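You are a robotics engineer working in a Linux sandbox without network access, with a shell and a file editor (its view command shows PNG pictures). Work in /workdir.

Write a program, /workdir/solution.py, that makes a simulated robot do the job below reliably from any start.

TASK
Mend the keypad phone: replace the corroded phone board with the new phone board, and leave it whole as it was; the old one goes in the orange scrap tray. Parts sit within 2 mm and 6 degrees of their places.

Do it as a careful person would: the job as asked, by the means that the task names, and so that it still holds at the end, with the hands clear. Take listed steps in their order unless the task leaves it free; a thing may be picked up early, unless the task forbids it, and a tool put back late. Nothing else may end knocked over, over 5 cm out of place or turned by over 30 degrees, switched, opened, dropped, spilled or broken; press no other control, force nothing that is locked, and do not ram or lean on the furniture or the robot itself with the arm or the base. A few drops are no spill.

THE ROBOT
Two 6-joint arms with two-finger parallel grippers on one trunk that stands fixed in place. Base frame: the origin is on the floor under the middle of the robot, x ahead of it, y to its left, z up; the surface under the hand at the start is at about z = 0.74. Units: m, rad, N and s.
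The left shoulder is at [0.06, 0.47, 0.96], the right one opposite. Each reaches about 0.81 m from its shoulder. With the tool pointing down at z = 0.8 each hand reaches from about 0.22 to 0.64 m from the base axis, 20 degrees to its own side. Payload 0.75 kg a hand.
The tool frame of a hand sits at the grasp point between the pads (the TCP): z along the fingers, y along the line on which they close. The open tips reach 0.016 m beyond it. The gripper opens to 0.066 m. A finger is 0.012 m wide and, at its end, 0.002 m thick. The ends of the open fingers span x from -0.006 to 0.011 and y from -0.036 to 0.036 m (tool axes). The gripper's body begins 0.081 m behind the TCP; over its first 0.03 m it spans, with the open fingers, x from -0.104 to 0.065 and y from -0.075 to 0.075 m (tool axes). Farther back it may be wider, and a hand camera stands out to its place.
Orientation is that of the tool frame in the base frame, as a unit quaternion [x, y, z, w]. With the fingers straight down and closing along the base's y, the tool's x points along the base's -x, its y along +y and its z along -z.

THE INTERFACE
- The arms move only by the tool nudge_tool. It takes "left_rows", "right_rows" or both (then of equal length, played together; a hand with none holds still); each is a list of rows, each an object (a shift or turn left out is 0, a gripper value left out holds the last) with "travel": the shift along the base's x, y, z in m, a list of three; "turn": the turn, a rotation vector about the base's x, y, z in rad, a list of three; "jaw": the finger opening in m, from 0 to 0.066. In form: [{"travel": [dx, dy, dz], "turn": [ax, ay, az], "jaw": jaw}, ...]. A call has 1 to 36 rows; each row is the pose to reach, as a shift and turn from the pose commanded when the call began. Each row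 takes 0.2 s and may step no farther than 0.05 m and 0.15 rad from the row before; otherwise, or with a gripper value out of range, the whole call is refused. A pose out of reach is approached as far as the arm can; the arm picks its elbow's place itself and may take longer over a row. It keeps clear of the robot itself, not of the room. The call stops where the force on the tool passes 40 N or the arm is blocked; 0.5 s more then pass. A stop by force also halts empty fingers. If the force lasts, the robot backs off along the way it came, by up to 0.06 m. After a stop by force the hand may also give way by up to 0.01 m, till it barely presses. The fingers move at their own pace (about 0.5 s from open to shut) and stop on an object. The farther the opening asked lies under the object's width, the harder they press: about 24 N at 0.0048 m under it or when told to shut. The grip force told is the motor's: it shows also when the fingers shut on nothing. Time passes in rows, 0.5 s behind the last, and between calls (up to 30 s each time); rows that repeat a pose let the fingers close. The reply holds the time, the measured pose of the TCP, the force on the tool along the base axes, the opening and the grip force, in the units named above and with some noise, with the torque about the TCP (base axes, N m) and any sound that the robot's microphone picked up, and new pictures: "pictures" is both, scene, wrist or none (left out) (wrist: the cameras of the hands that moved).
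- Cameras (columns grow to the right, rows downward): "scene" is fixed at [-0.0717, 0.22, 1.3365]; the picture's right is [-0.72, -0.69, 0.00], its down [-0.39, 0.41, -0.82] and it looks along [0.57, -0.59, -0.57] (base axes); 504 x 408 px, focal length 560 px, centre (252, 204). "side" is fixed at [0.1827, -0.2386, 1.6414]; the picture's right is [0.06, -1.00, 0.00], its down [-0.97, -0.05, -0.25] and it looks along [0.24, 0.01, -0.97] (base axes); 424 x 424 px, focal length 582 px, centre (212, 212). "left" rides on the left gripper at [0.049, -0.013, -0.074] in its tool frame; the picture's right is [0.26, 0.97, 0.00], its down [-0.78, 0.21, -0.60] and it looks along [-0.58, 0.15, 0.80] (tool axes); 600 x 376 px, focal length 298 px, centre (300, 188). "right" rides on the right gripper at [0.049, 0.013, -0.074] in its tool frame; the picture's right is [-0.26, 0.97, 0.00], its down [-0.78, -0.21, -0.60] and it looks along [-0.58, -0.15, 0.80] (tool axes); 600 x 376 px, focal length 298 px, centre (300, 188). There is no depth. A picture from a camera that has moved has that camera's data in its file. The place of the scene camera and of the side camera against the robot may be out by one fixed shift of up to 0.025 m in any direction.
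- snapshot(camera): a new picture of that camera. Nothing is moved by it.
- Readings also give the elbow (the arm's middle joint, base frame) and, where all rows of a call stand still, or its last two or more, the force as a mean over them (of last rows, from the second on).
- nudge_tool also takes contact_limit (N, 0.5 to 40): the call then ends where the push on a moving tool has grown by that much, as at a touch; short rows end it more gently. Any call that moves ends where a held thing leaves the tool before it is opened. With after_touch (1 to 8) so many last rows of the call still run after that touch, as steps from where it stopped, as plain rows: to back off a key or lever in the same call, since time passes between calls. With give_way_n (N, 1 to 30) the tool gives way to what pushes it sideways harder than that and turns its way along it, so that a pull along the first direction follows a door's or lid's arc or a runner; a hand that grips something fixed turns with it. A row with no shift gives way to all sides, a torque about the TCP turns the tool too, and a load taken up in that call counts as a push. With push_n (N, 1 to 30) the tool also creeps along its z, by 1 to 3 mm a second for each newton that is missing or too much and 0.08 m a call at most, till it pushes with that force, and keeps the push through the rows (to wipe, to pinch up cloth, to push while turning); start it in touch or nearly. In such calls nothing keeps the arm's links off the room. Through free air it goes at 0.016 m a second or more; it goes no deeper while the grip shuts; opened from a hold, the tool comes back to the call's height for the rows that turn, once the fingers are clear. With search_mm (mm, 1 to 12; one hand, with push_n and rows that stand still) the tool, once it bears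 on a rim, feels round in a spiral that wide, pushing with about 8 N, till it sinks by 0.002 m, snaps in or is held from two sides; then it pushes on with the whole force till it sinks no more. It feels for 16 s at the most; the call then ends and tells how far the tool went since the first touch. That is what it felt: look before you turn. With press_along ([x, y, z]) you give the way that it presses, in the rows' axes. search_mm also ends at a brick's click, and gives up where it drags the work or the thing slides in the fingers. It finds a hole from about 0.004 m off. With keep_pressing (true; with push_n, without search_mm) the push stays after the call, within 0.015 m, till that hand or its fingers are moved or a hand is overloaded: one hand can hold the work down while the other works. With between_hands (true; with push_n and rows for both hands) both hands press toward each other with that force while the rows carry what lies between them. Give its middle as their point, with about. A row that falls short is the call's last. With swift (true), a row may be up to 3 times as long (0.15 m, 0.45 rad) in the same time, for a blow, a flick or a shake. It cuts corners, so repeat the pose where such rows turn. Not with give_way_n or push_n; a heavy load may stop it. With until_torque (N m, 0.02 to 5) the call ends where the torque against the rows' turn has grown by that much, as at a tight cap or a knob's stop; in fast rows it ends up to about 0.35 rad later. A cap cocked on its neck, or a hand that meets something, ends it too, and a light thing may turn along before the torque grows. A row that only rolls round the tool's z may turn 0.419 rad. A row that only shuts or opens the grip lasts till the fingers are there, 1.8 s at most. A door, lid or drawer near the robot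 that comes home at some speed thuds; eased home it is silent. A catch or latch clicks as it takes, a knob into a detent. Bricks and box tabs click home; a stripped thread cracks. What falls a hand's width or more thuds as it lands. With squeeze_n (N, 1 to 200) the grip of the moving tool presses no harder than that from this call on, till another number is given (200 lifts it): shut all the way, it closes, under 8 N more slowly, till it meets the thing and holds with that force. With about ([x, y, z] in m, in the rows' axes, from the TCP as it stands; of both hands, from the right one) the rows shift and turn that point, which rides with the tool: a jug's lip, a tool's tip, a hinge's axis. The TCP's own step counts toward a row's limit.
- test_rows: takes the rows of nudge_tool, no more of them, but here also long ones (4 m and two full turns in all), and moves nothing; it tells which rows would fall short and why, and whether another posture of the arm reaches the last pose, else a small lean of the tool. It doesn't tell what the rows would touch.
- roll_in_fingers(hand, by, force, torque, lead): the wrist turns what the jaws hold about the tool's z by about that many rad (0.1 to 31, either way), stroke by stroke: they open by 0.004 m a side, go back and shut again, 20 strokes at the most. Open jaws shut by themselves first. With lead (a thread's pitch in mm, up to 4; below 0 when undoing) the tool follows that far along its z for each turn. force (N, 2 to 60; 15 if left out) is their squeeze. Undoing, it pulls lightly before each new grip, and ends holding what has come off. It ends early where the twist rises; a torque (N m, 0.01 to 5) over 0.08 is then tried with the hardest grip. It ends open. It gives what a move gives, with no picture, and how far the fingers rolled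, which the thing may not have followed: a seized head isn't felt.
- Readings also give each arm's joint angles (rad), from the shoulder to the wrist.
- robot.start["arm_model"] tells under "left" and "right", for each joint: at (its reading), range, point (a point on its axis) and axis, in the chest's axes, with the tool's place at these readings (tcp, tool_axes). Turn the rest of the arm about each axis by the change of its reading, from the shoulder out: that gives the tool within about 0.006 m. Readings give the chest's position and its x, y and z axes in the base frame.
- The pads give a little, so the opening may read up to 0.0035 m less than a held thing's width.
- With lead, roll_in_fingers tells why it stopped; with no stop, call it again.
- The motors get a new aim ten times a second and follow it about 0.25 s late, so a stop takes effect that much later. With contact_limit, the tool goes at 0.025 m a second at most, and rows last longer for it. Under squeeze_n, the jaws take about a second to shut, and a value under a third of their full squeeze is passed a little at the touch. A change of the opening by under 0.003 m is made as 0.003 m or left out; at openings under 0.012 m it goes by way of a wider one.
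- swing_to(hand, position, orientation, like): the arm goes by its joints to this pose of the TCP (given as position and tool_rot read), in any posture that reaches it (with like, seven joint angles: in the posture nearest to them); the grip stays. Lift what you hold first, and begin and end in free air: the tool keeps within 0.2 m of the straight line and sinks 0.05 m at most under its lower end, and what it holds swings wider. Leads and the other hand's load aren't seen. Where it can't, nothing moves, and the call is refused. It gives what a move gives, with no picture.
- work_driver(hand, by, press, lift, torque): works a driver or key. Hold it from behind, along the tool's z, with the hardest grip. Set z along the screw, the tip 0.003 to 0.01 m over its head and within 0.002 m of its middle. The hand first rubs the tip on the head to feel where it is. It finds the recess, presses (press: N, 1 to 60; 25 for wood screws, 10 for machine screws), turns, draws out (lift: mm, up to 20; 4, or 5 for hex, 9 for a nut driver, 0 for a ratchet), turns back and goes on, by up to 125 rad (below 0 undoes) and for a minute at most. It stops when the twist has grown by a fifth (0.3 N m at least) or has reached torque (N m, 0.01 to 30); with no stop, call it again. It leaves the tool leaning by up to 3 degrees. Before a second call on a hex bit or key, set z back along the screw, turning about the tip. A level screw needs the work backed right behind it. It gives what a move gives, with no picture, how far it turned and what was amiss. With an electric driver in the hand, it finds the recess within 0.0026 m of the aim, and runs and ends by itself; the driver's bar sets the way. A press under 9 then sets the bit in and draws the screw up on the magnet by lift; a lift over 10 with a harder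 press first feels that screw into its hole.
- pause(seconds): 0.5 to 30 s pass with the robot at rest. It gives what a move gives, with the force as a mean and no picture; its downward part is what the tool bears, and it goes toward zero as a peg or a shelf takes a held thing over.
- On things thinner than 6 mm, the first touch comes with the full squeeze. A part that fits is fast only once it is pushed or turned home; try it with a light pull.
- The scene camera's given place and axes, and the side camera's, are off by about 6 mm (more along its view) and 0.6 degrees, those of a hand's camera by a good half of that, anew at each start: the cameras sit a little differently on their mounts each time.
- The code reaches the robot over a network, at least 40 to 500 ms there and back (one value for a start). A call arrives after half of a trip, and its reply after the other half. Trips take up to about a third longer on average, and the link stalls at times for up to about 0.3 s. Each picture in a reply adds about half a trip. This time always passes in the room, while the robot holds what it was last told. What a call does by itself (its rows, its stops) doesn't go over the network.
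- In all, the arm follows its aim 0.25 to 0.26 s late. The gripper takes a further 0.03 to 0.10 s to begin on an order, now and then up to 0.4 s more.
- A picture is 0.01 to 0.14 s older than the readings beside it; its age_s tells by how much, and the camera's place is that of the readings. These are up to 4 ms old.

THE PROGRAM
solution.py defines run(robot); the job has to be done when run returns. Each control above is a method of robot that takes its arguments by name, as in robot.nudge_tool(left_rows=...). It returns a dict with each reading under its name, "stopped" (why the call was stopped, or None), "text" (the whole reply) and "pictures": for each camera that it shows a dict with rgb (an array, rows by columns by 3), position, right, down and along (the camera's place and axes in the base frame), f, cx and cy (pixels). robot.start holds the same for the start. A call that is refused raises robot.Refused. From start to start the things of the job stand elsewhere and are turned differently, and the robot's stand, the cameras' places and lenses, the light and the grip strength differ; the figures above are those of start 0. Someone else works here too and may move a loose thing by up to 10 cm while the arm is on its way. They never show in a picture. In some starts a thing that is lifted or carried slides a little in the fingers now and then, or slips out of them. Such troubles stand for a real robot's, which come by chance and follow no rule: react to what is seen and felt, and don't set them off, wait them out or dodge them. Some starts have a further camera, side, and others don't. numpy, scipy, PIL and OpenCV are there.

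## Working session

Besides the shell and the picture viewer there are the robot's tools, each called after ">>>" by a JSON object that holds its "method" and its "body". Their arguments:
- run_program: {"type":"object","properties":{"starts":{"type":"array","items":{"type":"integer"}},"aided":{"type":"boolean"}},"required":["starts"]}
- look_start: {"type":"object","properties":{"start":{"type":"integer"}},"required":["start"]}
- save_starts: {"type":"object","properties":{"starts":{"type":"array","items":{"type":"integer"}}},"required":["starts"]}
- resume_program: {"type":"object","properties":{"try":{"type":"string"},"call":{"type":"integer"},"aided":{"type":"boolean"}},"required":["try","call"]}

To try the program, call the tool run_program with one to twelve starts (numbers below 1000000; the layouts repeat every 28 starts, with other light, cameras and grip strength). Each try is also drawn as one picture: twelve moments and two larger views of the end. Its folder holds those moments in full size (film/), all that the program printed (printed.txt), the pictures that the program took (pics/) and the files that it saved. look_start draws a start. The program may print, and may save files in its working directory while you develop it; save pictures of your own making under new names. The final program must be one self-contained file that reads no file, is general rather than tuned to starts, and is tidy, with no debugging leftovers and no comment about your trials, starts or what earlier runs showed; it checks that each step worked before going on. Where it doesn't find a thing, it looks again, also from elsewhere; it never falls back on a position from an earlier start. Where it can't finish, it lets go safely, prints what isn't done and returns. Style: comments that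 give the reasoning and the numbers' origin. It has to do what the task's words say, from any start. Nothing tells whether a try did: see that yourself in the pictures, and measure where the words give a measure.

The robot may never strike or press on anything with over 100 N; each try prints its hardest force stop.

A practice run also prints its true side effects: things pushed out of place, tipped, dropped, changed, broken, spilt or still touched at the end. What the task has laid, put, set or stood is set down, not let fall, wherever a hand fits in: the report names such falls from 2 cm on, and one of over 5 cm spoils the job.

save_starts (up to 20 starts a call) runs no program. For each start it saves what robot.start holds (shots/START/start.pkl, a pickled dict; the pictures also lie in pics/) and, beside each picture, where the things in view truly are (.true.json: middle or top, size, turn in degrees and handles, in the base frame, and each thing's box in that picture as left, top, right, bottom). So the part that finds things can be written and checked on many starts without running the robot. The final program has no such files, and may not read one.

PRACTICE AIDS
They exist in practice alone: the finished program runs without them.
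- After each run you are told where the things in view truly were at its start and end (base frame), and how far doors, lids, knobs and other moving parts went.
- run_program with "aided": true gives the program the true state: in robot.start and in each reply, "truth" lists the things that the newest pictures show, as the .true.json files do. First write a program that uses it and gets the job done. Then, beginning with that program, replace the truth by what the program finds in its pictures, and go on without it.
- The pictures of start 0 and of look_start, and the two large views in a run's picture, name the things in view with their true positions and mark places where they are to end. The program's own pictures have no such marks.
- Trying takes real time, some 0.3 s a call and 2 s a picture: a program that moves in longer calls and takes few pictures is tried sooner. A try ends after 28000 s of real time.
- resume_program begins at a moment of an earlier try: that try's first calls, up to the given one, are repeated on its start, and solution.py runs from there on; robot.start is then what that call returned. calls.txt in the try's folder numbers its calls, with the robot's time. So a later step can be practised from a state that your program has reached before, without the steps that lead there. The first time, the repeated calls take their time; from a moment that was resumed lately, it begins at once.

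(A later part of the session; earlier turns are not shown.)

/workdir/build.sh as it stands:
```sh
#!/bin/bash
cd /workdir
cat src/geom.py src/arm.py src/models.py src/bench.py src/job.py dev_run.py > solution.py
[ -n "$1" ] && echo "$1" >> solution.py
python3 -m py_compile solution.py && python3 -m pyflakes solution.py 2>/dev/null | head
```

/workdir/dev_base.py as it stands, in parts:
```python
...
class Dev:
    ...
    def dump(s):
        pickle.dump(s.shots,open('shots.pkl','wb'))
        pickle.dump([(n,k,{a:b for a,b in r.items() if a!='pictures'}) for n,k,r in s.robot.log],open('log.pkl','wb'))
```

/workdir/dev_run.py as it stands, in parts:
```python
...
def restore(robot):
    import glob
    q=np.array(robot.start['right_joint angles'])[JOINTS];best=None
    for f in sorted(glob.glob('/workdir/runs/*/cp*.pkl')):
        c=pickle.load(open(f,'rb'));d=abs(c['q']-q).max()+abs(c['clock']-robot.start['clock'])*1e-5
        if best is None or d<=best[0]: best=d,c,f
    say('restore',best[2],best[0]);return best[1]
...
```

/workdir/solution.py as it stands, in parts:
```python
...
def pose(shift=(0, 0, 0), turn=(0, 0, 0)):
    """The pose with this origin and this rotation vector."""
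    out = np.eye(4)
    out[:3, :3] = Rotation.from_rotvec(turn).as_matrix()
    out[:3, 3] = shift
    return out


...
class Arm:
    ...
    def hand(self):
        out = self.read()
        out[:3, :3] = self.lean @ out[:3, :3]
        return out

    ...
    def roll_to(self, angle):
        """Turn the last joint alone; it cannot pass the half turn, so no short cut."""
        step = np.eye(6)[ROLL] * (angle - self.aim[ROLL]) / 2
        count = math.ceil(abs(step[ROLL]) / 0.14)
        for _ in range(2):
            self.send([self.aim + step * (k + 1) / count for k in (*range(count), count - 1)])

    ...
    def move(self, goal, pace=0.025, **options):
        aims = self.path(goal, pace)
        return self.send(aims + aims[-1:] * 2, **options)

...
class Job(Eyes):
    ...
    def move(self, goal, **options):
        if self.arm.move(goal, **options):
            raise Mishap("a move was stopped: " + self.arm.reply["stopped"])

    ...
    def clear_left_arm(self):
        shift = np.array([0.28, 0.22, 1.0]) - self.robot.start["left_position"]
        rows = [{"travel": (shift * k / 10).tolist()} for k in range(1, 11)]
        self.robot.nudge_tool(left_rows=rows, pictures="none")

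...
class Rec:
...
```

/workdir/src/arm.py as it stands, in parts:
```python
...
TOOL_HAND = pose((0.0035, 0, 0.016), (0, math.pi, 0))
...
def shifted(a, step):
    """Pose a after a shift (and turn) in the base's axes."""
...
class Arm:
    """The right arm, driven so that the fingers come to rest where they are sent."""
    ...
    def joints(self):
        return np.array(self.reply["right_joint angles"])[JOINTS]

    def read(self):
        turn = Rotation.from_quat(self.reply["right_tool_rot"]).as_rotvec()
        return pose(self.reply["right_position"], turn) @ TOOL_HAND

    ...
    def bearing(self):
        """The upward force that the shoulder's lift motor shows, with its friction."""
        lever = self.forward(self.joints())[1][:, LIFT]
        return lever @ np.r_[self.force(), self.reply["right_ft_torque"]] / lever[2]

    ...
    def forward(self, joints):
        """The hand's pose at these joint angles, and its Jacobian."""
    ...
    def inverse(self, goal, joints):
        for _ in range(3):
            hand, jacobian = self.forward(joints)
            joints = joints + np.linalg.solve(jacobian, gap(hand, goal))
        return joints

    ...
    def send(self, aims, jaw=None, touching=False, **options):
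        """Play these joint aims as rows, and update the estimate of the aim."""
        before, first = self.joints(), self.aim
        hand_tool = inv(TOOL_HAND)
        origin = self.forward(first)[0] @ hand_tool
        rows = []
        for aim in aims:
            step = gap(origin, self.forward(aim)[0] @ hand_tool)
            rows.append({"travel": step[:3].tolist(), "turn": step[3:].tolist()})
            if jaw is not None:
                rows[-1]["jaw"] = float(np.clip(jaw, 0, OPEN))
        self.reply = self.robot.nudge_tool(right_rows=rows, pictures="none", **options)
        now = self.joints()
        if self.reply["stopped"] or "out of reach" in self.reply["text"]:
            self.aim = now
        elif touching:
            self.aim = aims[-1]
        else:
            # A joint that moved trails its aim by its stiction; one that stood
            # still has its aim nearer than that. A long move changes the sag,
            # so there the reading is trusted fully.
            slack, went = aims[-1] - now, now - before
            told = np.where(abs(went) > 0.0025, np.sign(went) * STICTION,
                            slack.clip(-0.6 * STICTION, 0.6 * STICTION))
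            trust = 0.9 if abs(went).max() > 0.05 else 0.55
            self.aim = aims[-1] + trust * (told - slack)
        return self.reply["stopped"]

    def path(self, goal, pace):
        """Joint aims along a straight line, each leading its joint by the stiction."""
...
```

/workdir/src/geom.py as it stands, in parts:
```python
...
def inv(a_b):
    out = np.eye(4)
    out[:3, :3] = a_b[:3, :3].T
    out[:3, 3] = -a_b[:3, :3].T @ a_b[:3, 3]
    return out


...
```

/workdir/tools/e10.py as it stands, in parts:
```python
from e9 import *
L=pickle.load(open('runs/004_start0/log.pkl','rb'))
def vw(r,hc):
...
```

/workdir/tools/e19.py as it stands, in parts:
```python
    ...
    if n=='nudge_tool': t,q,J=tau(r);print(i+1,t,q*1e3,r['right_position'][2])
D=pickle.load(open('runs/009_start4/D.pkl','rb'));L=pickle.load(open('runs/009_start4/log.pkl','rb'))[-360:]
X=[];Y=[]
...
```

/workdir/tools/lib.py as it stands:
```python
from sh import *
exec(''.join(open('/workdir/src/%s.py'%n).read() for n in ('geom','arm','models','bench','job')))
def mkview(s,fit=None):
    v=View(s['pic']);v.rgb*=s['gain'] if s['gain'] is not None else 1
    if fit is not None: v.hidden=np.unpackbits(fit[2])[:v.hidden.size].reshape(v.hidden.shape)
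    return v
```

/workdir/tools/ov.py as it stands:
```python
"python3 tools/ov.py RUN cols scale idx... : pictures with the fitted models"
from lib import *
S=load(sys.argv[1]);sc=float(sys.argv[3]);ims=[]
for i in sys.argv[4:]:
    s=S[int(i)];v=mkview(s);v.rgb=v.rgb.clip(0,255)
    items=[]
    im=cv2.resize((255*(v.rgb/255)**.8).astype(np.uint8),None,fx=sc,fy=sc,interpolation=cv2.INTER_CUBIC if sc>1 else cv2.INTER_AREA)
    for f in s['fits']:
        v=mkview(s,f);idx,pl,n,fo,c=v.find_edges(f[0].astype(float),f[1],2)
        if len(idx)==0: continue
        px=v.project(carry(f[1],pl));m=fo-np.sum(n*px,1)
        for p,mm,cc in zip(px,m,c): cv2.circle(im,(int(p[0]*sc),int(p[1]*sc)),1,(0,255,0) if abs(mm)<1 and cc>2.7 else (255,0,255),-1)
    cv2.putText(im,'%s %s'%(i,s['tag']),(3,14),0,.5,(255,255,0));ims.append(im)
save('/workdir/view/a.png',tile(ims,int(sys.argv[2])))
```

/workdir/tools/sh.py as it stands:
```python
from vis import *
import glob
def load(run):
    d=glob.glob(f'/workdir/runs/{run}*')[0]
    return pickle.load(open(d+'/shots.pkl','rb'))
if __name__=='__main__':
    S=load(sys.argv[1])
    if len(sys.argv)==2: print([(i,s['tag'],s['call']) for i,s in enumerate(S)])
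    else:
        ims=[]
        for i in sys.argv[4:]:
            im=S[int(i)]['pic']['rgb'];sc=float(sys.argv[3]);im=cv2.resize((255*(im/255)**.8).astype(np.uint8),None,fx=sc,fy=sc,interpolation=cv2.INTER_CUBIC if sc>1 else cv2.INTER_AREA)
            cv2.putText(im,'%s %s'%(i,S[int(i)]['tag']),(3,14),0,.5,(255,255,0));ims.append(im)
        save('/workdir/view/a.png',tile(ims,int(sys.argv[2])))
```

>>> {"method": "resume_program", "body": {"try": "011_start0", "call": 66}}

```text
start 0: the program ran to its end; ended at 203 s after 87 calls; force stops 0; side effects: kp board old is still touched; picture: runs/013_start0/film.png
truly, at the start (base frame, m): new phone board middle [0.441, -0.15, 0.755], turned -89.0 degrees; small phone screen middle [0.467, -0.245, 0.782], turned -90.0 degrees; black keypad middle [0.418, -0.245, 0.783], turned -90.0 degrees; red front cover middle [0.445, -0.245, 0.78], turned -90.0 degrees; scrap top [0.445, -0.05, 0.744], turned -90.0 degrees; woofer middle [0.315, 0.105, 0.756], turned -90.0 degrees; woofer middle [0.405, 0.105, 0.756], turned -90.0 degrees; orange scrap tray middle [0.445, -0.05, 0.751], turned -90.0 degrees; tweeter middle [0.49, 0.105, 0.752], turned -90.0 degrees; blue board rest middle [0.44, -0.15, 0.746], turned -89.0 degrees; grey front panel middle [0.405, 0.197, 0.748], turned -90.0 degrees; grey parts rest middle [0.43, -0.35, 0.746], turned -90.0 degrees; phone holder middle [0.445, -0.245, 0.762], turned -90.0 degrees; green parts rest middle [0.43, -0.425, 0.746], turned -90.0 degrees; phone leaflet middle [0.625, -0.274, 0.887], turned -88.0 degrees; brown speaker cabinet middle [0.405, 0.3, 0.771], turned -90.0 degrees
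truly, at the end (base frame, m): new phone board middle [0.441, -0.15, 0.755], turned -89.0 degrees; small phone screen middle [0.459, -0.35, 0.754], turned -90.0 degrees; earpiece middle [0.342, -0.291, 0.742], turned -90.0 degrees; black keypad middle [0.38, -0.351, 0.756], turned -90.0 degrees; red front cover middle [0.418, -0.425, 0.758], turned -91.0 degrees; corroded phone board middle [0.443, -0.046, 0.792], turned -90.0 degrees; scrap top [0.445, -0.05, 0.744], turned -90.0 degrees; orange scrap tray middle [0.445, -0.05, 0.751], turned -90.0 degrees; blue board rest middle [0.44, -0.15, 0.746], turned -89.0 degrees; woofer middle [0.405, 0.105, 0.756], turned -90.0 degrees; tweeter middle [0.49, 0.105, 0.752], turned -90.0 degrees; woofer middle [0.315, 0.105, 0.756], turned -90.0 degrees; phone holder middle [0.445, -0.245, 0.762], turned -90.0 degrees; grey front panel middle [0.405, 0.197, 0.748], turned -90.0 degrees; brown speaker cabinet middle [0.405, 0.3, 0.771], turned -90.0 degrees; phone leaflet middle [0.625, -0.274, 0.887], turned -88.0 degrees
FAILED Mishap('the scrap tray is not found')
calls 153 pics 19
```

```bash
cd /workdir && cat runs/013_start0/out.txt | cut -c1-190 | sed 's/ sd \[.*//' ; python3 tools/ov.py 013_start0 3 1 1 3 6 8 12 18
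```

```text
restore /workdir/runs/011_start0/cp2.pkl 0.0
CHECKPOINT 2 call 67
STEP 2 earpiece
    move c68 move<travel<visit [0.0 0.0 42.8|0.0 0.0 0.0] err [0.7 0.3 0.7|0.0 -0.1 0.0] b -1.9 w 43.2
    move c69 move<travel<visit [0.0 0.0 10.0|0.0 0.0 0.0] err [0.5 0.3 -0.5|0.0 0.0 0.0] b -1.8 w 43.2
    move c72 move<travel<visit [108.9 108.7 -16.5|-0.1 -2.6 7.8] err [-3.2 -1.4 -9.9|-0.6 1.3 0.2] b -0.7 w 43.2
  #0 c73 measure<visit<pick phone 473 0.92  d [2.1 -3.7 -0.7|-0.5 -0.4 -0.1] hand [45.7 2.0 60.6|-0.0 1.7 0.4]
    move c74 move<pick [5.0 -1.8 -10.0|0.1 -1.7 -0.4] err [0.7 -0.0 -1.0|0.1 -0.1 0.5] b 0.7 w 26.5
  #1 c75 measure<sight<pick phone 278 0.86  d [-0.1 -0.1 0.2|-0.0 -0.1 0.0] hand [51.5 0.0 49.3|0.1 -0.0 0.5]
  #1 c75 measure<sight<pick earpiece 48 1.00  d [-0.0 -0.1 -0.0|-0.0 -0.0 0.0] hand [0.8 0.1 7.4|0.1 -0.0 0.4]
    settle 0 calls [0.8 0.1 0.7|0.1 -0.0 0.4] -> [0.8 0.1 0.7|0.1 -0.0 0.4] b 0.7
    move c76 move<pick [-0.8 -0.1 -5.9|-0.1 0.0 -0.4] err [0.4 -0.1 0.8|0.2 -0.2 0.1] b 1.1 w 26.5
    settle 5 calls [0.4 -0.1 2.3|0.2 -0.2 0.1] -> [0.2 -0.6 -0.4|0.3 -0.5 0.2] b -0.5
  #2 c82 measure<sight<pick phone 273 0.90  d [-0.0 -0.4 -0.0|-0.0 -0.0 0.1] hand [50.9 -0.5 41.6|0.3 -0.5 0.1]
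  #2 c82 measure<sight<pick earpiece 48 1.00  d [-0.0 0.0 -0.0|-0.0 -0.0 0.0] hand [0.3 -0.5 -0.3|0.3 -0.5 0.1]
    jaws c84 [-0.1 0.2 0.2|-0.0 0.1 0.1] w 15.5 g 9.0 b -0.2
    move c85 move<pick [0.0 0.0 4.0|0.0 0.0 0.0] err [-1.2 -0.3 -1.6|-0.0 0.2 0.0] b -1.3 w 15.5
    move c86 move<pick [1.2 0.3 5.6|0.0 -0.2 -0.0] err [0.2 0.5 -0.4|-0.1 0.3 0.0] b -1.8 w 15.5
  #3 c87 check_hold<look<pick earpiece 45 1.00  d [0.3 -0.2 -0.0|-0.0 -0.0 0.0] hand [0.1 -0.1 0.1|0.3 -0.5 0.2]
    move c88 move<travel<park [0.0 0.0 7.2|0.0 0.0 0.0] err [-0.2 -0.2 -0.5|0.0 0.0 0.0] b -1.5 w 15.5
    move c89 move<travel<park [-157.0 -47.0 0.5|0.1 -0.3 -0.1] err [3.3 1.4 9.3|0.4 -0.9 -0.0] b -0.1 w 15.5
  #4 c90 check_hold<look<park earpiece 45 1.00  d [-0.0 -0.0 -0.0|-0.0 -0.0 -0.0] hand [0.1 -0.0 0.1|0.3 -0.5 0.2]
    move c91 move<park [0.1 0.9 -54.1|-0.3 1.0 0.1] err [-1.8 -0.6 -0.8|0.2 0.2 0.2] b -0.4 w 15.5
  #5 c92 check_hold<look<park earpiece 45 1.00  d [-0.0 0.0 -0.0|-0.0 -0.0 0.0] hand [0.1 -0.0 0.1|0.3 -0.5 0.2]
    settle 2 calls [-0.9 -0.1 3.2|0.2 0.2 0.2] -> [0.1 -0.1 0.2|-0.1 0.2 -0.2] b -0.6
    sink c95 1.5 [-0.2 -0.1 -1.1|-0.0 0.1 -0.0] b 0.0 [-1.4  -0.84  1.29]
    sink c96 1.9 [0.4 0.0 -1.0|0.0 -0.1 0.0] b 0.4 [-1.   -0.49  1.26]
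    sink c97 2.4 [-0.1 0.2 -1.4|-0.0 0.1 -0.0] b -0.1 [-1.03 -0.78  0.94]
    sink c98 2.5 [-1.0 -0.5 -2.1|-0.2 0.2 0.0] b 0.4 [-1.08 -0.55  1.29]
    sink c99 1.9 [0.1 0.1 -0.2|0.1 0.1 -0.0] b 1.2 [-1.28 -1.16  2.13]
    jaws c101 [1.1 0.3 0.6|0.1 -0.2 0.1] w 24.5 g 0.1 b -0.7
    move c102 move<let_go<park [0.0 0.0 10.7|0.0 0.0 0.0] err [2.4 1.0 1.7|0.0 -0.1 0.0] b -1.7 w 24.5
  #6 c103 measure<park earpiece 48 1.00  d [1.2 0.8 -0.0|-0.0 -0.0 0.0] hand [3.2 0.6 13.7|0.3 -0.9 0.3]
CHECKPOINT 3 call 104
STEP 3 screen
    move c105 move<travel<visit [0.0 0.0 53.8|0.0 0.0 0.0] err [1.8 0.2 0.7|-0.1 -0.2 0.0] b -1.6 w 24.5
    move c106 move<travel<visit [118.9 41.7 -0.7|-0.4 0.8 -0.3] err [-1.1 -0.2 -4.4|-0.1 0.1 0.0] b -0.3 w 24.5
  #7 c107 measure<visit<pick phone 292 0.84  d [-0.5 1.7 -0.1|0.5 0.0 -0.2] hand [21.3 -1.1 65.4|-0.5 0.2 0.3]
    move c108 move<pick [0.5 1.2 -15.0|0.5 -0.2 -0.3] err [-0.2 1.3 -0.2|0.1 0.2 -0.2] b 0.7 w 47.5
  #8 c109 measure<sight<pick phone 399 0.84  d [-0.0 0.1 0.2|-0.1 -0.1 0.0] hand [21.8 1.1 50.0|0.3 0.3 -0.2]
  #8 c109 measure<sight<pick screen 166 0.87  d [-0.0 0.0 -0.1|-0.1 0.1 -0.1] hand [-0.0 1.1 9.4|0.3 0.2 -0.1]
    settle 1 calls [-0.0 1.1 1.7|0.3 0.2 -0.1] -> [0.0 -0.0 -0.0|0.1 0.3 0.2] b -0.3
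    move c111 move<pick [-0.0 0.0 -6.2|-0.1 -0.3 -0.2] err [1.0 -0.9 0.2|-0.0 -0.3 -0.2] b 1.3 w 47.5
    settle 3 calls [1.0 -0.9 1.7|-0.0 -0.3 -0.2] -> [0.7 -0.6 0.3|0.1 -0.2 0.1] b -0.7
  #9 c115 measure<sight<pick phone 377 0.83  d [-0.1 0.1 0.1|-0.0 0.1 -0.0] hand [22.5 -0.7 40.9|0.0 -0.2 0.0]
  #9 c115 measure<sight<pick screen 171 0.90  d [-0.0 -0.0 -0.1|-0.0 0.1 0.0] hand [0.7 -0.7 0.4|0.1 -0.4 0.1]
    jaws c117 [0.7 -0.1 0.3|0.0 -0.2 0.1] w 37.2 g 12.7 b 0.1
    move c118 move<pick [0.0 0.0 4.0|0.0 0.0 0.0] err [0.2 0.1 0.6|0.0 0.0 0.0] b -2.0 w 37.2
    move c119 move<pick [-0.2 -0.1 3.4|0.0 0.0 0.0] err [1.0 0.5 1.4|0.1 -0.3 0.0] b -1.1 w 37.2
  #10 c120 check_hold<look<pick screen 129 0.82  d [0.1 -0.6 0.4|0.4 -0.0 0.0] hand [1.4 -0.0 0.6|-0.3 -0.6 0.2]
    move c121 move<travel<visit [0.0 0.0 5.1|0.0 0.0 0.0] err [0.3 0.3 -0.2|-0.0 0.1 -0.0] b -2.1 w 37.2
    move c122 move<travel<visit [-14.3 -103.3 0.2|-0.3 0.1 0.3] err [2.0 1.2 3.7|0.7 -0.3 -0.5] b -0.4 w 37.2
  #11 c123 check_hold<look<visit screen 138 0.88  d [-0.0 -0.0 -0.1|-0.2 0.2 0.1] hand [1.5 -0.0 0.6|-0.1 -0.8 0.1]
  #11 c123 measure<visit<park grey rest 251 0.82  d [2.2 -4.1 0.6|-0.9 -0.3 0.5] hand [26.1 4.2 59.8|1.2 -1.2 -0.7]
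    move c124 move<park [3.7 -3.9 -36.3|-0.6 0.2 0.8] err [-1.0 -1.2 0.1|-0.3 -0.1 0.7] b -0.3 w 37.2
  #12 c125 check_hold<look<park screen 145 0.92  d [0.0 0.0 0.0|0.1 -0.1 -0.0] hand [1.5 -0.0 0.6|-0.2 -0.7 0.1]
    settle 2 calls [0.1 -0.8 4.1|-0.3 -0.1 0.6] -> [0.7 0.1 1.2|-0.2 0.1 0.1] b -0.1
    sink c128 1.5 [-0.7 -0.3 -1.6|-0.1 0.2 -0.1] b -0.6 [-2.33 -0.74  0.56]
    sink c129 1.5 [-0.3 0.1 -1.2|-0.0 0.1 -0.0] b -0.0 [-1.32 -0.51  0.79]
    sink c130 1.8 [-0.3 -0.2 -2.6|-0.0 0.1 -0.1] b -0.2 [-1.75 -0.61  0.86]
    sink c131 1.5 [0.8 0.5 -1.6|0.1 0.0 -0.1] b 2.0 [-2.31 -0.63  2.85]
    jaws c133 [2.1 0.1 0.5|-0.1 -0.3 0.0] w 46.2 g 0.0 b 0.0
    move c134 move<let_go<park [0.0 0.0 11.7|0.0 0.0 0.0] err [2.0 0.5 0.2|0.0 0.0 0.0] b -1.7 w 46.2
  #13 c135 measure<park screen 173 0.91  d [1.1 0.1 -0.1|-0.2 -0.1 0.1] hand [4.6 0.4 13.4|0.0 -0.9 0.1]
CHECKPOINT 4 call 136
STEP 4 old board
    move c137 move<travel<visit [0.0 0.0 43.4|0.0 0.0 0.0] err [1.9 1.1 -0.0|0.2 0.0 -0.1] b -1.8 w 46.2
    move c138 move<travel<visit [-26.8 101.9 0.0|-0.2 0.9 -0.3] err [-0.4 0.2 -0.1|-0.3 -0.3 0.4] b -0.6 w 46.2
  #14 c139 measure<visit<pick phone 236 0.86  d [0.0 0.8 0.3|0.1 -0.5 -0.1] hand [-4.2 -0.6 69.4|-0.3 0.3 0.5]
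    move c140 move<pick [-0.3 0.6 -22.4|0.3 -0.3 -0.5] err [0.9 0.2 0.1|-0.1 -0.1 -0.5] b 1.0 w 52.2
  #15 c141 measure<sight<pick phone 238 0.85  d [-0.0 0.3 0.0|-0.1 -0.1 -0.0] hand [-3.5 -0.2 47.1|0.0 0.0 -0.4]
  #15 c141 measure<sight<pick old board 129 0.90  d [0.0 -0.1 -0.1|-0.0 0.0 0.2] hand [1.0 -0.1 10.4|0.0 0.0 -0.6]
    settle 1 calls [1.0 -0.1 2.2|0.0 0.0 -0.6] -> [0.6 -0.1 1.0|0.1 0.1 -0.3] b 1.5
    move c143 move<pick [-0.6 0.1 -7.7|-0.1 -0.1 0.3] err [-0.5 -0.6 -0.6|0.2 -0.1 0.3] b 1.3 w 52.2
    settle 1 calls [-0.5 -0.6 0.9|0.2 -0.1 0.3] -> [0.6 -0.6 0.0|0.3 -0.4 -0.3] b -0.1
  #16 c145 measure<sight<pick phone 211 0.86  d [-0.1 0.1 -0.1|-0.0 0.0 -0.0] hand [-3.8 -0.8 36.8|0.3 -0.4 -0.0]
  #16 c145 measure<sight<pick old board 123 0.84  d [0.0 0.0 0.0|-0.0 -0.0 -0.0] hand [0.7 -0.7 0.0|0.3 -0.4 -0.3]
    jaws c147 [-0.2 0.9 0.1|0.0 -0.0 0.2] w 42.3 g 13.0 b 0.3
    move c148 move<pick [0.0 0.0 4.0|0.0 0.0 0.0] err [0.4 0.0 -0.8|0.1 0.1 -0.1] b -0.8 w 42.3
    move c149 move<pick [-0.4 -0.0 4.8|-0.1 -0.1 0.1] err [-0.2 -0.5 -0.3|-0.0 0.1 -0.0] b -1.0 w 42.3
  #17 c150 check_hold<look<pick old board 86 0.69  d [0.1 -0.1 -0.3|-0.5 0.5 0.3] hand [0.1 0.1 0.4|0.8 -0.9 -0.3]
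  #17 c150 check_hold<look<pick old board 85 0.67  d [0.1 -0.1 -0.4|-0.6 0.5 0.3] hand [0.1 0.1 0.5|1.0 -1.0 -0.4]
    move c151 move<travel<visit [0.0 0.0 10.7|0.0 0.0 0.0] err [-1.2 -0.8 -1.2|-0.2 0.2 0.0] b -2.1 w 42.3
    move c152 move<travel<visit [-1.2 204.1 1.2|1.1 -0.7 -0.3] err [-1.2 -1.6 -5.1|-0.8 -0.1 0.1] b -0.6 w 42.3
  #18 c153 check_hold<look<visit old board 99 0.79  d [0.2 0.1 0.3|0.3 -0.1 -0.1] hand [-0.1 0.0 0.3|0.7 -0.8 -0.3]
  #18 c153 check_hold<look<visit old board 100 0.80  d [0.2 0.0 0.3|0.3 -0.1 -0.1] hand [-0.1 0.0 0.2|0.6 -0.8 -0.3]
  #18 c153 measure<visit<park scrap tray 14 1.00 BAD d [-0.2 -6.1 0.6|-0.1 0.2 -0.1] hand [-5.7 4.5 52.4|0.3 -1.2 -0.2]
Traceback (most recent call last):
  File "solution.py", line 1112, in run
    J.bring(*step)
    ~~~~~~~^^^^^^^
  File "solution.py", line 1007, in bring
    self.park(part, host, spot)
    ~~~~~~~~~^^^^^^^^^^^^^^^^^^
  File "solution.py", line 934, in park
    self.visit(host, spot @ inv(self.hand_part))
    ~~~~~~~~~~^^^^^^^^^^^^^^^^^^^^^^^^^^^^^^^^^^
  File "solution.py", line 859, in visit
    self.seek(thing)
    ~~~~~~~~~^^^^^^^
  File "solution.py", line 865, in seek
    raise Mishap(f"the {thing.name} is not found")
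<run_path>.Mishap: the scrap tray is not found
```

View /workdir/view/a.png

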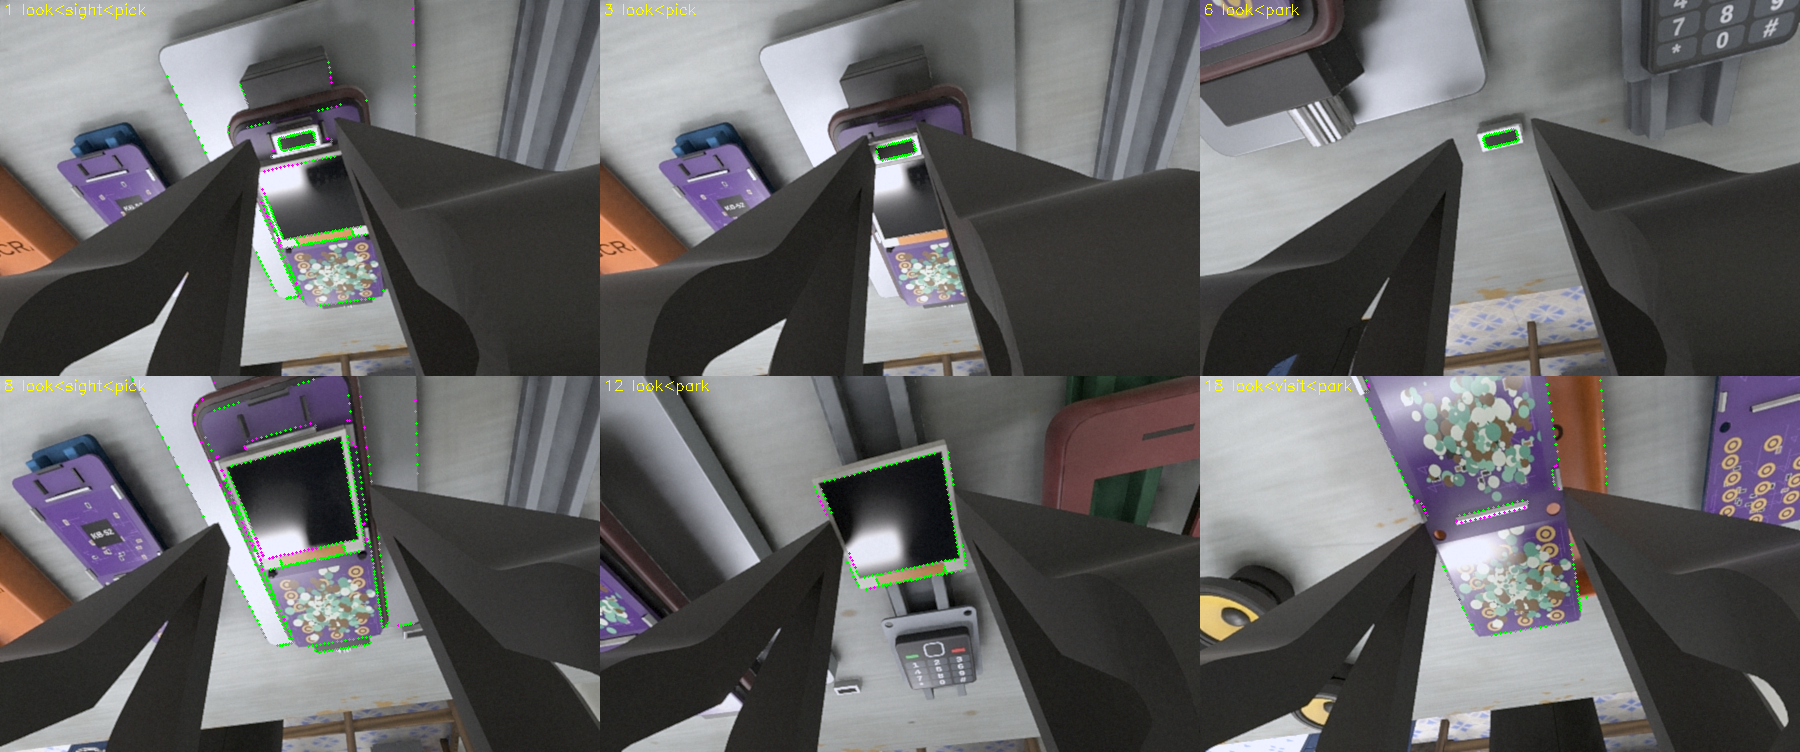

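```bash
cd /workdir && cat > tools/e23.py <<'EOF'
from lib import *
import os
def series(runs,start):
    class R: start=None
    R.start=pickle.load(open(f'shots/{start}/start.pkl','rb'));a=Arm(R)
    L=[]
    for r,n in runs: L+=pickle.load(open(f'runs/{r}/log.pkl','rb'))[:n]
    C=a.read()@inv(TOOL_HAND);q0=a.joints();out=[];prev=q0
    for n,k,r in L:
        if n!='nudge_tool' or 'right_joint angles' not in r: continue
        a.reply=r;q=a.joints()
        if k.get('right_rows'):
            if r['stopped'] or 'out of reach' in r['text']: break
            row=k['right_rows'][-1];C=shifted(C,np.r_[row.get('travel',[0,0,0]),row.get('turn',[0,0,0])])
            qc=a.inverse(C@TOOL_HAND,a.inverse(C@TOOL_HAND,q));H,Jc=a.forward(q)
            out.append((qc-q,q-prev,q,Jc[2],a.bearing(),np.linalg.norm(H[:2,3]-(0.06,-0.47))))
        prev=q
    return [np.array(x) for x in zip(*out)]
for runs,st in (([('011_start0',66),('013_start0',999)],0),([('005_start3',999)],3),([('005_start7',999)],7),([('008_start4',999)],4),([('009_start4',999)],4),([('004_start0',999)],0)):
    if not os.path.exists(f'runs/{runs[0][0]}/log.pkl'): continue
    try: d,went,q,Jz,b,reach=series(runs,st)
    except Exception as e: print(runs,repr(e));continue
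    print(runs,len(d),'reach',reach.min().round(2),reach.max().round(2))
    for j in range(6):
        m=(abs(went[:,j])>0.004)&(abs(b)<2.5)
        if m.sum()<8: continue
        A=np.c_[np.ones(m.sum()),np.sign(went[m,j])]
        if j in(1,2): A=np.c_[A,abs(Jz[m,j])-(0.42 if j==1 else 0.25),np.sign(went[m,j])*(abs(Jz[m,j])-(0.42 if j==1 else 0.25))]
        x=np.linalg.lstsq(A,d[m,j],rcond=None)[0];print('  J',j+1,m.sum(),(x*1e3).round(1),'rms',(np.std(d[m,j]-A@x)*1e3).round(1),'lever',abs(Jz[m,j]).min().round(2),abs(Jz[m,j]).max().round(2))
EOF
python3 tools/e23.py
```

```text
[('011_start0', 66), ('013_start0', 999)] 117 reach 0.33 0.57
  J 1 18 [1.  1.8] rms 2.0 lever 0.0 0.0
  J 2 68 [ -13.    13.3 -130.4   25.3] rms 6.4 lever 0.33 0.57
  J 3 50 [  8.4   3.8 203.1  32.6] rms 13.0 lever 0.17 0.3
  J 4 38 [-2.1  0.9] rms 5.1 lever 0.0 0.01
  J 5 75 [-16.5   1.1] rms 19.8 lever 0.0 0.01
  J 6 45 [2.1 0.9] rms 6.4 lever 0.0 0.0
[('005_start3', 999)] ValueError('too many values to unpack (expected 3)')
[('005_start7', 999)] ValueError('too many values to unpack (expected 3)')
[('008_start4', 999)] 3 reach 0.34 0.34
[('009_start4', 999)] 367 reach 0.34 0.49
  J 1 234 [ 0.8 -0.3] rms 1.9 lever 0.0 0.0
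  J 2 116 [-19.7   8.8 -42.7 -67.8] rms 5.9 lever 0.34 0.49
  J 3 237 [ -3.5   1.1 766.4 -12.1] rms 4.2 lever 0.26 0.28
  J 4 202 [ 0.6 -0.6] rms 2.6 lever 0.0 0.01
  J 5 268 [-27.5  -1. ] rms 3.9 lever 0.0 0.01
  J 6 225 [-0.7 -0.7] rms 3.3 lever 0.0 0.0
[('004_start0', 999)] ValueError('too many values to unpack (expected 3)')
```

```bash
cd /workdir && cat > tools/e24.py <<'EOF'
from lib import *
src=open('tools/e23.py').read().split('for runs,st in')[0]
exec(src)
d,went,q,Jz,b,reach=series([('011_start0',66),('013_start0',999)],0)
for i in range(len(d)):
    if abs(went[i]).max()>0.03: print(i,(d[i]*1e3).round(0),np.sign(went[i]*(abs(went[i])>.004)),'reach %.3f'%reach[i],Jz[i,1:3].round(3),q[i].round(2))
EOF
python3 tools/e24.py
```

```text
0 [ 0.  5. -8.  3. -1.  2.] [ 1.  1.  1.  0. -1.  1.] reach 0.354 [-0.35 -0.27] [ 0.5   0.07  1.89 -0.    1.19  0.5 ]
1 [  1.   4. -14.   2.   4.   4.] [ 1.  1. -1. -1.  1.  1.] reach 0.467 [-0.47 -0.29] [ 0.84  0.41  1.38 -0.02  1.34  0.84]
3 [-1.  8. -5.  2.  2. -6.] [-1.  1.  1.  1. -1. -1.] reach 0.447 [-0.45 -0.26] [0.54 0.46 1.64 0.01 1.01 0.5 ]
4 [  5.  10. -11.  -3.  10.   1.] [ 1.  1.  1. -1. -1.  0.] reach 0.447 [-0.45 -0.25] [0.54 0.5  1.66 0.   0.96 0.5 ]
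5 [-3.  8. -4.  4. -1. -7.] [-1.  1.  1.  0. -1. -1.] reach 0.446 [-0.45 -0.24] [0.53 0.53 1.68 0.   0.91 0.48]
7 [-1.  8. -6. -3.  3. -4.] [ 0.  1.  1.  0. -1.  0.] reach 0.446 [-0.45 -0.24] [0.53 0.56 1.69 0.   0.87 0.48]
13 [  1. -21. -13.   0.  -0.  -3.] [ 0. -1. -1.  0.  1.  0.] reach 0.445 [-0.45 -0.24] [ 0.53  0.52  1.68 -0.    0.92  0.49]
14 [ -0. -12.  -5.  -4.   1.   6.] [-1. -1.  1.  1. -1. -1.] reach 0.369 [-0.37 -0.22] [0.12 0.31 2.03 0.04 0.76 0.05]
15 [  0.  13. -11. -12.   8.  13.] [-1.  1.  1. -1. -1.  1.] reach 0.366 [-0.37 -0.19] [0.12 0.4  2.05 0.02 0.66 0.06]
22 [  3. -15. -16.  -5.   5.   5.] [ 0. -1. -1.  0.  1.  0.] reach 0.361 [-0.36 -0.19] [0.12 0.39 2.03 0.02 0.73 0.06]
24 [  3. -14. -17.  -7.   9.   8.] [ 0. -1. -1.  0.  1.  0.] reach 0.363 [-0.36 -0.22] [0.12 0.3  2.01 0.02 0.84 0.06]
25 [  2.   5. -14.  -2.   4.   0.] [ 1.  1. -1. -1.  1.  1.] reach 0.421 [-0.42 -0.24] [ 0.56  0.44  1.78 -0.01  0.9   0.52]
26 [ 2.  6. -1. 13. -4. -6.] [ 0.  1.  1.  0. -1.  0.] reach 0.422 [-0.42 -0.23] [ 0.57  0.47  1.8  -0.01  0.85  0.52]
37 [  1. -11.  -2.  -4.   1.   6.] [-1. -1.  1.  0. -1. -1.] reach 0.346 [-0.35 -0.21] [0.36 0.26 2.12 0.01 0.72 0.31]
38 [-1. 12. -5. -4.  4.  3.] [ 0.  1.  1. -1. -1.  1.] reach 0.344 [-0.34 -0.18] [0.36 0.36 2.14 0.   0.62 0.32]
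47 [  2. -12. -15.  -1.   6.  -2.] [ 0. -1.  0.  0.  1.  0.] reach 0.338 [-0.34 -0.18] [0.36 0.35 2.14 0.   0.66 0.32]
50 [  2.  -9. -18.   1.   7.  -1.] [ 0. -1. -1.  0.  1.  0.] reach 0.338 [-0.34 -0.21] [0.36 0.24 2.11 0.   0.79 0.32]
51 [  2. -11. -15.   1.   7.  -1.] [ 0. -1. -1.  0.  1.  0.] reach 0.339 [-0.34 -0.22] [0.36 0.22 2.1  0.   0.83 0.32]
52 [  4.  -8.  -5. -17.  -8.  13.] [-1.  0. -1.  1.  1. -1.] reach 0.342 [-0.34 -0.22] [ 0.36  0.22  2.09  0.02  0.85 -1.2 ]
53 [ -2. -10.   9.   3. -30.  -8.] [-1.  0. -1.  1.  1. -1.] reach 0.348 [-0.35 -0.23] [ 0.35  0.22  2.08  0.04  0.87 -2.72]
54 [  3. -14.  15.  -2. -37.  -5.] [ 1.  1. -1. -1.  1.  1.] reach 0.488 [-0.49 -0.26] [ 0.49  0.63  1.46  0.    1.05 -2.7 ]
55 [ -3. -14.  30.  -3. -42.   4.] [ 0.  1.  1. -1. -1.  1.] reach 0.493 [-0.49 -0.26] [ 0.49  0.65  1.48 -0.01  0.99 -2.7 ]
67 [  5. -23.  22.  -6. -42.   7.] [ 1. -1.  1. -1. -1.  1.] reach 0.336 [-0.34 -0.22] [ 0.59  0.2   2.2  -0.02  0.69 -2.58]
68 [  1.   1.   3.  -5. -39.   9.] [ 0.  1.  1.  1. -1. -1.] reach 0.335 [-0.34 -0.17] [ 0.59  0.36  2.21 -0.01  0.54 -2.59]
78 [  1. -22.   9.  -3. -37.   2.] [ 0. -1. -1.  0.  1.  0.] reach 0.340 [-0.34 -0.18] [ 0.59  0.36  2.19 -0.02  0.56 -2.58]
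80 [  1. -25.  10.   3. -34.  -4.] [ 0. -1. -1.  0.  1.  0.] reach 0.343 [-0.34 -0.22] [ 0.58  0.21  2.15 -0.02  0.73 -2.59]
81 [ -4.  -5.   4.   5. -25.  -7.] [-1.  1. -1.  1.  1. -1.] reach 0.465 [-0.47 -0.26] [ 0.52  0.54  1.61 -0.01  0.96 -2.66]
82 [ -2.  -9.  26.   0. -40.  -4.] [ 0.  1.  1.  1. -1.  0.] reach 0.467 [-0.47 -0.25] [ 0.52  0.57  1.62  0.    0.92 -2.66]
93 [ -1. -32.  23.   4. -36.  -9.] [-1. -1.  1.  1. -1. -1.] reach 0.417 [-0.42 -0.24] [ 0.3   0.41  1.87  0.01  0.81 -2.88]
94 [ -3.  -3.   6.   7. -37.  -8.] [-1.  1.  1. -1. -1. -1.] reach 0.418 [-0.42 -0.22] [ 0.3   0.5   1.87 -0.01  0.73 -2.9 ]
103 [  1. -32.  11.   4. -36.  -2.] [ 0. -1. -1.  0.  1.  0.] reach 0.422 [-0.42 -0.23] [ 0.3   0.51  1.85 -0.    0.75 -2.89]
105 [  1. -35.  13.   2. -32.  -2.] [ 0. -1. -1.  0.  1.  0.] reach 0.426 [-0.43 -0.25] [ 0.3   0.42  1.82  0.    0.86 -2.89]
106 [  2.  -9.   9.  -5. -28.  12.] [ 1.  1. -1. -1.  1.  1.] reach 0.442 [-0.44 -0.25] [ 0.55  0.47  1.73 -0.01  0.91 -2.63]
107 [  1. -11.  28.  -2. -42.   5.] [ 0.  1.  1.  0. -1.  1.] reach 0.443 [-0.44 -0.24] [ 0.55  0.51  1.74 -0.01  0.85 -2.62]
115 [  2. -35.  11.  -2. -31.   1.] [ 0. -1.  0.  0.  1.  0.] reach 0.441 [-0.44 -0.25] [ 0.55  0.49  1.75 -0.01  0.86 -2.62]
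116 [  4. -21.  25. -10. -37.   6.] [ 1.  1. -1. -1.  1.  1.] reach 0.571 [-0.57 -0.3 ] [ 0.87  0.9   0.98 -0.03  1.21 -2.3 ]
```

```bash
cd /workdir && cat > dev_x5.py <<'EOF'
def run(robot):
    global J
    rec=Rec(robot);J=Job(rec);a=J.arm;J.clear_left_arm();rng=np.random.default_rng(int(robot.start['right_position'][0]*1e4))
    a.move(pose((.38,-.25,.86)))
    for flip in (0,1):
        for k in range(28):
            y=rng.uniform(-.43 if not flip else -.36,-.04)
            G=pose((rng.uniform(.31,.44 if not flip else .5),y,rng.uniform(.815,.85)),(0,0,flip*math.pi+rng.uniform(-.05,.05)))
            a.move(G)
            if k%2: a.move(shifted(a.hand(),np.r_[rng.uniform(-.005,.005,2),rng.choice([-.012,.012]),rng.uniform(-.03,.03,3)]))
        a.move(pose((.38,-.25,.86),(0,0,flip*math.pi)))
        if not flip: a.roll_to(-2.6)
    pickle.dump(rec.log,open('log.pkl','wb'));pickle.dump({k:v for k,v in robot.start.items() if k!='pictures'},open('start.pkl','wb'))
EOF
./build.sh; cat dev_x5.py >> solution.py
```

```text
(no output)
```

>>> {"method": "run_program", "body": {"starts": [1,2,5,6]}}

```text
start 1: the program ran to its end; ended at 199 s after 90 calls; force stops 0; side effects: none; picture: runs/014_start1/film.png
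truly, at the start (base frame, m): new phone board middle [0.511, -0.149, 0.755], turned -85.0 degrees; small phone screen middle [0.517, -0.245, 0.782], turned -90.0 degrees; black keypad middle [0.468, -0.245, 0.783], turned -90.0 degrees; red front cover middle [0.495, -0.245, 0.78], turned -90.0 degrees; scrap top [0.495, -0.05, 0.744], turned -90.0 degrees; grey parts rest middle [0.48, -0.35, 0.746], turned -90.0 degrees; woofer middle [0.365, 0.105, 0.756], turned -90.0 degrees; phone holder middle [0.495, -0.245, 0.762], turned -90.0 degrees; green parts rest middle [0.48, -0.425, 0.746], turned -90.0 degrees; woofer middle [0.455, 0.105, 0.756], turned -90.0 degrees; blue board rest middle [0.51, -0.149, 0.746], turned -85.0 degrees; orange scrap tray middle [0.495, -0.05, 0.751], turned -90.0 degrees; grey front panel middle [0.455, 0.197, 0.748], turned -90.0 degrees; phone leaflet middle [0.674, -0.244, 0.887], turned -91.0 degrees; tweeter middle [0.54, 0.105, 0.752], turned -90.0 degrees; brown speaker cabinet middle [0.455, 0.3, 0.771], turned -90.0 degrees
truly, at the end (base frame, m): new phone board middle [0.511, -0.149, 0.755], turned -85.0 degrees; small phone screen middle [0.517, -0.245, 0.782], turned -90.0 degrees; black keypad middle [0.468, -0.245, 0.783], turned -90.0 degrees; red front cover middle [0.495, -0.245, 0.78], turned -90.0 degrees; scrap top [0.495, -0.05, 0.744], turned -90.0 degrees; phone holder middle [0.495, -0.245, 0.762], turned -90.0 degrees; grey parts rest middle [0.48, -0.35, 0.746], turned -90.0 degrees; blue board rest middle [0.51, -0.149, 0.746], turned -85.0 degrees; green parts rest middle [0.48, -0.425, 0.746], turned -90.0 degrees; orange scrap tray middle [0.495, -0.05, 0.751], turned -90.0 degrees; woofer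 middle [0.365, 0.105, 0.756], turned -90.0 degrees; phone leaflet middle [0.674, -0.244, 0.887], turned -91.0 degrees; brown speaker cabinet middle [0.455, 0.3, 0.771], turned -90.0 degrees; grey front panel middle [0.455, 0.197, 0.748], turned -90.0 degrees; woofer middle [0.455, 0.105, 0.756], turned -90.0 degrees; tweeter middle [0.54, 0.105, 0.752], turned -90.0 degrees

start 2: the program ran to its end; ended at 166 s after 90 calls; force stops 0; side effects: none; picture: runs/014_start2/film.png
truly, at the start (base frame, m): new phone board middle [0.442, -0.144, 0.755], turned -87.0 degrees; small phone screen middle [0.467, -0.245, 0.782], turned -90.0 degrees; black keypad middle [0.418, -0.245, 0.783], turned -90.0 degrees; red front cover middle [0.445, -0.245, 0.78], turned -90.0 degrees; scrap top [0.457, -0.056, 0.744], turned -81.0 degrees; woofer middle [0.315, 0.105, 0.756], turned -90.0 degrees; woofer middle [0.405, 0.105, 0.756], turned -90.0 degrees; orange scrap tray middle [0.457, -0.056, 0.751], turned -81.0 degrees; tweeter middle [0.49, 0.105, 0.752], turned -90.0 degrees; grey parts rest middle [0.43, -0.35, 0.746], turned -90.0 degrees; phone holder middle [0.445, -0.245, 0.762], turned -90.0 degrees; grey front panel middle [0.405, 0.197, 0.748], turned -90.0 degrees; green parts rest middle [0.43, -0.425, 0.746], turned -90.0 degrees; blue board rest middle [0.441, -0.144, 0.746], turned -87.0 degrees; phone leaflet middle [0.619, -0.243, 0.887], turned -89.0 degrees; brown speaker cabinet middle [0.405, 0.3, 0.771], turned -90.0 degrees
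truly, at the end (base frame, m): new phone board middle [0.442, -0.144, 0.755], turned -87.0 degrees; small phone screen middle [0.467, -0.245, 0.782], turned -90.0 degrees; black keypad middle [0.418, -0.245, 0.783], turned -90.0 degrees; red front cover middle [0.445, -0.245, 0.78], turned -90.0 degrees; scrap top [0.457, -0.056, 0.744], turned -81.0 degrees; phone holder middle [0.445, -0.245, 0.762], turned -90.0 degrees; grey parts rest middle [0.43, -0.35, 0.746], turned -90.0 degrees; blue board rest middle [0.441, -0.144, 0.746], turned -87.0 degrees; green parts rest middle [0.43, -0.425, 0.746], turned -90.0 degrees; phone leaflet middle [0.619, -0.243, 0.887], turned -89.0 degrees; orange scrap tray middle [0.457, -0.056, 0.751], turned -81.0 degrees; woofer middle [0.315, 0.105, 0.756], turned -90.0 degrees; brown speaker cabinet middle [0.405, 0.3, 0.771], turned -90.0 degrees; grey front panel middle [0.405, 0.197, 0.748], turned -90.0 degrees; woofer middle [0.405, 0.105, 0.756], turned -90.0 degrees; tweeter middle [0.49, 0.105, 0.752], turned -90.0 degrees

start 5: the program ran to its end; ended at 189 s after 90 calls; force stops 0; side effects: none; picture: runs/014_start5/film.png
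truly, at the start (base frame, m): new phone board middle [0.414, -0.143, 0.755], turned -90.0 degrees; small phone screen middle [0.467, -0.245, 0.782], turned -90.0 degrees; black keypad middle [0.418, -0.245, 0.783], turned -90.0 degrees; red front cover middle [0.445, -0.245, 0.78], turned -90.0 degrees; scrap top [0.445, -0.05, 0.744], turned -90.0 degrees; woofer middle [0.315, 0.105, 0.756], turned -90.0 degrees; orange scrap tray middle [0.445, -0.05, 0.751], turned -90.0 degrees; woofer middle [0.405, 0.105, 0.756], turned -90.0 degrees; blue board rest middle [0.413, -0.143, 0.746], turned -90.0 degrees; tweeter middle [0.49, 0.105, 0.752], turned -90.0 degrees; grey front panel middle [0.405, 0.197, 0.748], turned -90.0 degrees; green parts rest middle [0.43, -0.425, 0.746], turned -90.0 degrees; grey parts rest middle [0.43, -0.35, 0.746], turned -90.0 degrees; phone holder middle [0.445, -0.245, 0.762], turned -90.0 degrees; phone leaflet middle [0.624, -0.252, 0.887], turned -89.0 degrees; brown speaker cabinet middle [0.405, 0.3, 0.771], turned -90.0 degrees
truly, at the end (base frame, m): new phone board middle [0.414, -0.143, 0.755], turned -90.0 degrees; small phone screen middle [0.467, -0.245, 0.782], turned -90.0 degrees; black keypad middle [0.418, -0.245, 0.783], turned -90.0 degrees; red front cover middle [0.445, -0.245, 0.78], turned -90.0 degrees; scrap top [0.445, -0.05, 0.744], turned -90.0 degrees; phone holder middle [0.445, -0.245, 0.762], turned -90.0 degrees; blue board rest middle [0.413, -0.143, 0.746], turned -90.0 degrees; grey parts rest middle [0.43, -0.35, 0.746], turned -90.0 degrees; green parts rest middle [0.43, -0.425, 0.746], turned -90.0 degrees; phone leaflet middle [0.624, -0.252, 0.887], turned -89.0 degrees; orange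 scrap tray middle [0.445, -0.05, 0.751], turned -90.0 degrees; woofer middle [0.315, 0.105, 0.756], turned -90.0 degrees; brown speaker cabinet middle [0.405, 0.3, 0.771], turned -90.0 degrees; grey front panel middle [0.405, 0.197, 0.748], turned -90.0 degrees; woofer middle [0.405, 0.105, 0.756], turned -90.0 degrees; tweeter middle [0.49, 0.105, 0.752], turned -90.0 degrees

start 6: the program ran to its end; ended at 171 s after 90 calls; force stops 0; side effects: none; picture: runs/014_start6/film.png
truly, at the start (base frame, m): new phone board middle [0.435, -0.133, 0.755], turned -94.0 degrees; small phone screen middle [0.467, -0.245, 0.782], turned -90.0 degrees; black keypad middle [0.418, -0.245, 0.783], turned -90.0 degrees; red front cover middle [0.445, -0.245, 0.78], turned -90.0 degrees; scrap top [0.445, -0.05, 0.744], turned -90.0 degrees; woofer middle [0.315, 0.105, 0.756], turned -90.0 degrees; green parts rest middle [0.43, -0.425, 0.746], turned -90.0 degrees; grey parts rest middle [0.43, -0.35, 0.746], turned -90.0 degrees; woofer middle [0.405, 0.105, 0.756], turned -90.0 degrees; orange scrap tray middle [0.445, -0.05, 0.751], turned -90.0 degrees; blue board rest middle [0.434, -0.133, 0.746], turned -94.0 degrees; phone holder middle [0.445, -0.245, 0.762], turned -90.0 degrees; tweeter middle [0.49, 0.105, 0.752], turned -90.0 degrees; grey front panel middle [0.405, 0.197, 0.748], turned -90.0 degrees; phone leaflet middle [0.624, -0.25, 0.887], turned -87.0 degrees; brown speaker cabinet middle [0.405, 0.3, 0.771], turned -90.0 degrees
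truly, at the end (base frame, m): new phone board middle [0.435, -0.133, 0.755], turned -94.0 degrees; small phone screen middle [0.467, -0.245, 0.782], turned -90.0 degrees; black keypad middle [0.418, -0.245, 0.783], turned -90.0 degrees; red front cover middle [0.445, -0.245, 0.78], turned -90.0 degrees; scrap top [0.445, -0.05, 0.744], turned -90.0 degrees; phone holder middle [0.445, -0.245, 0.762], turned -90.0 degrees; grey parts rest middle [0.43, -0.35, 0.746], turned -90.0 degrees; blue board rest middle [0.434, -0.133, 0.746], turned -94.0 degrees; green parts rest middle [0.43, -0.425, 0.746], turned -90.0 degrees; phone leaflet middle [0.624, -0.25, 0.887], turned -87.0 degrees; orange scrap tray middle [0.445, -0.05, 0.751], turned -90.0 degrees; woofer middle [0.315, 0.105, 0.756], turned -90.0 degrees; brown speaker cabinet middle [0.405, 0.3, 0.771], turned -90.0 degrees; grey front panel middle [0.405, 0.197, 0.748], turned -90.0 degrees; woofer middle [0.405, 0.105, 0.756], turned -90.0 degrees; tweeter middle [0.49, 0.105, 0.752], turned -90.0 degrees
```

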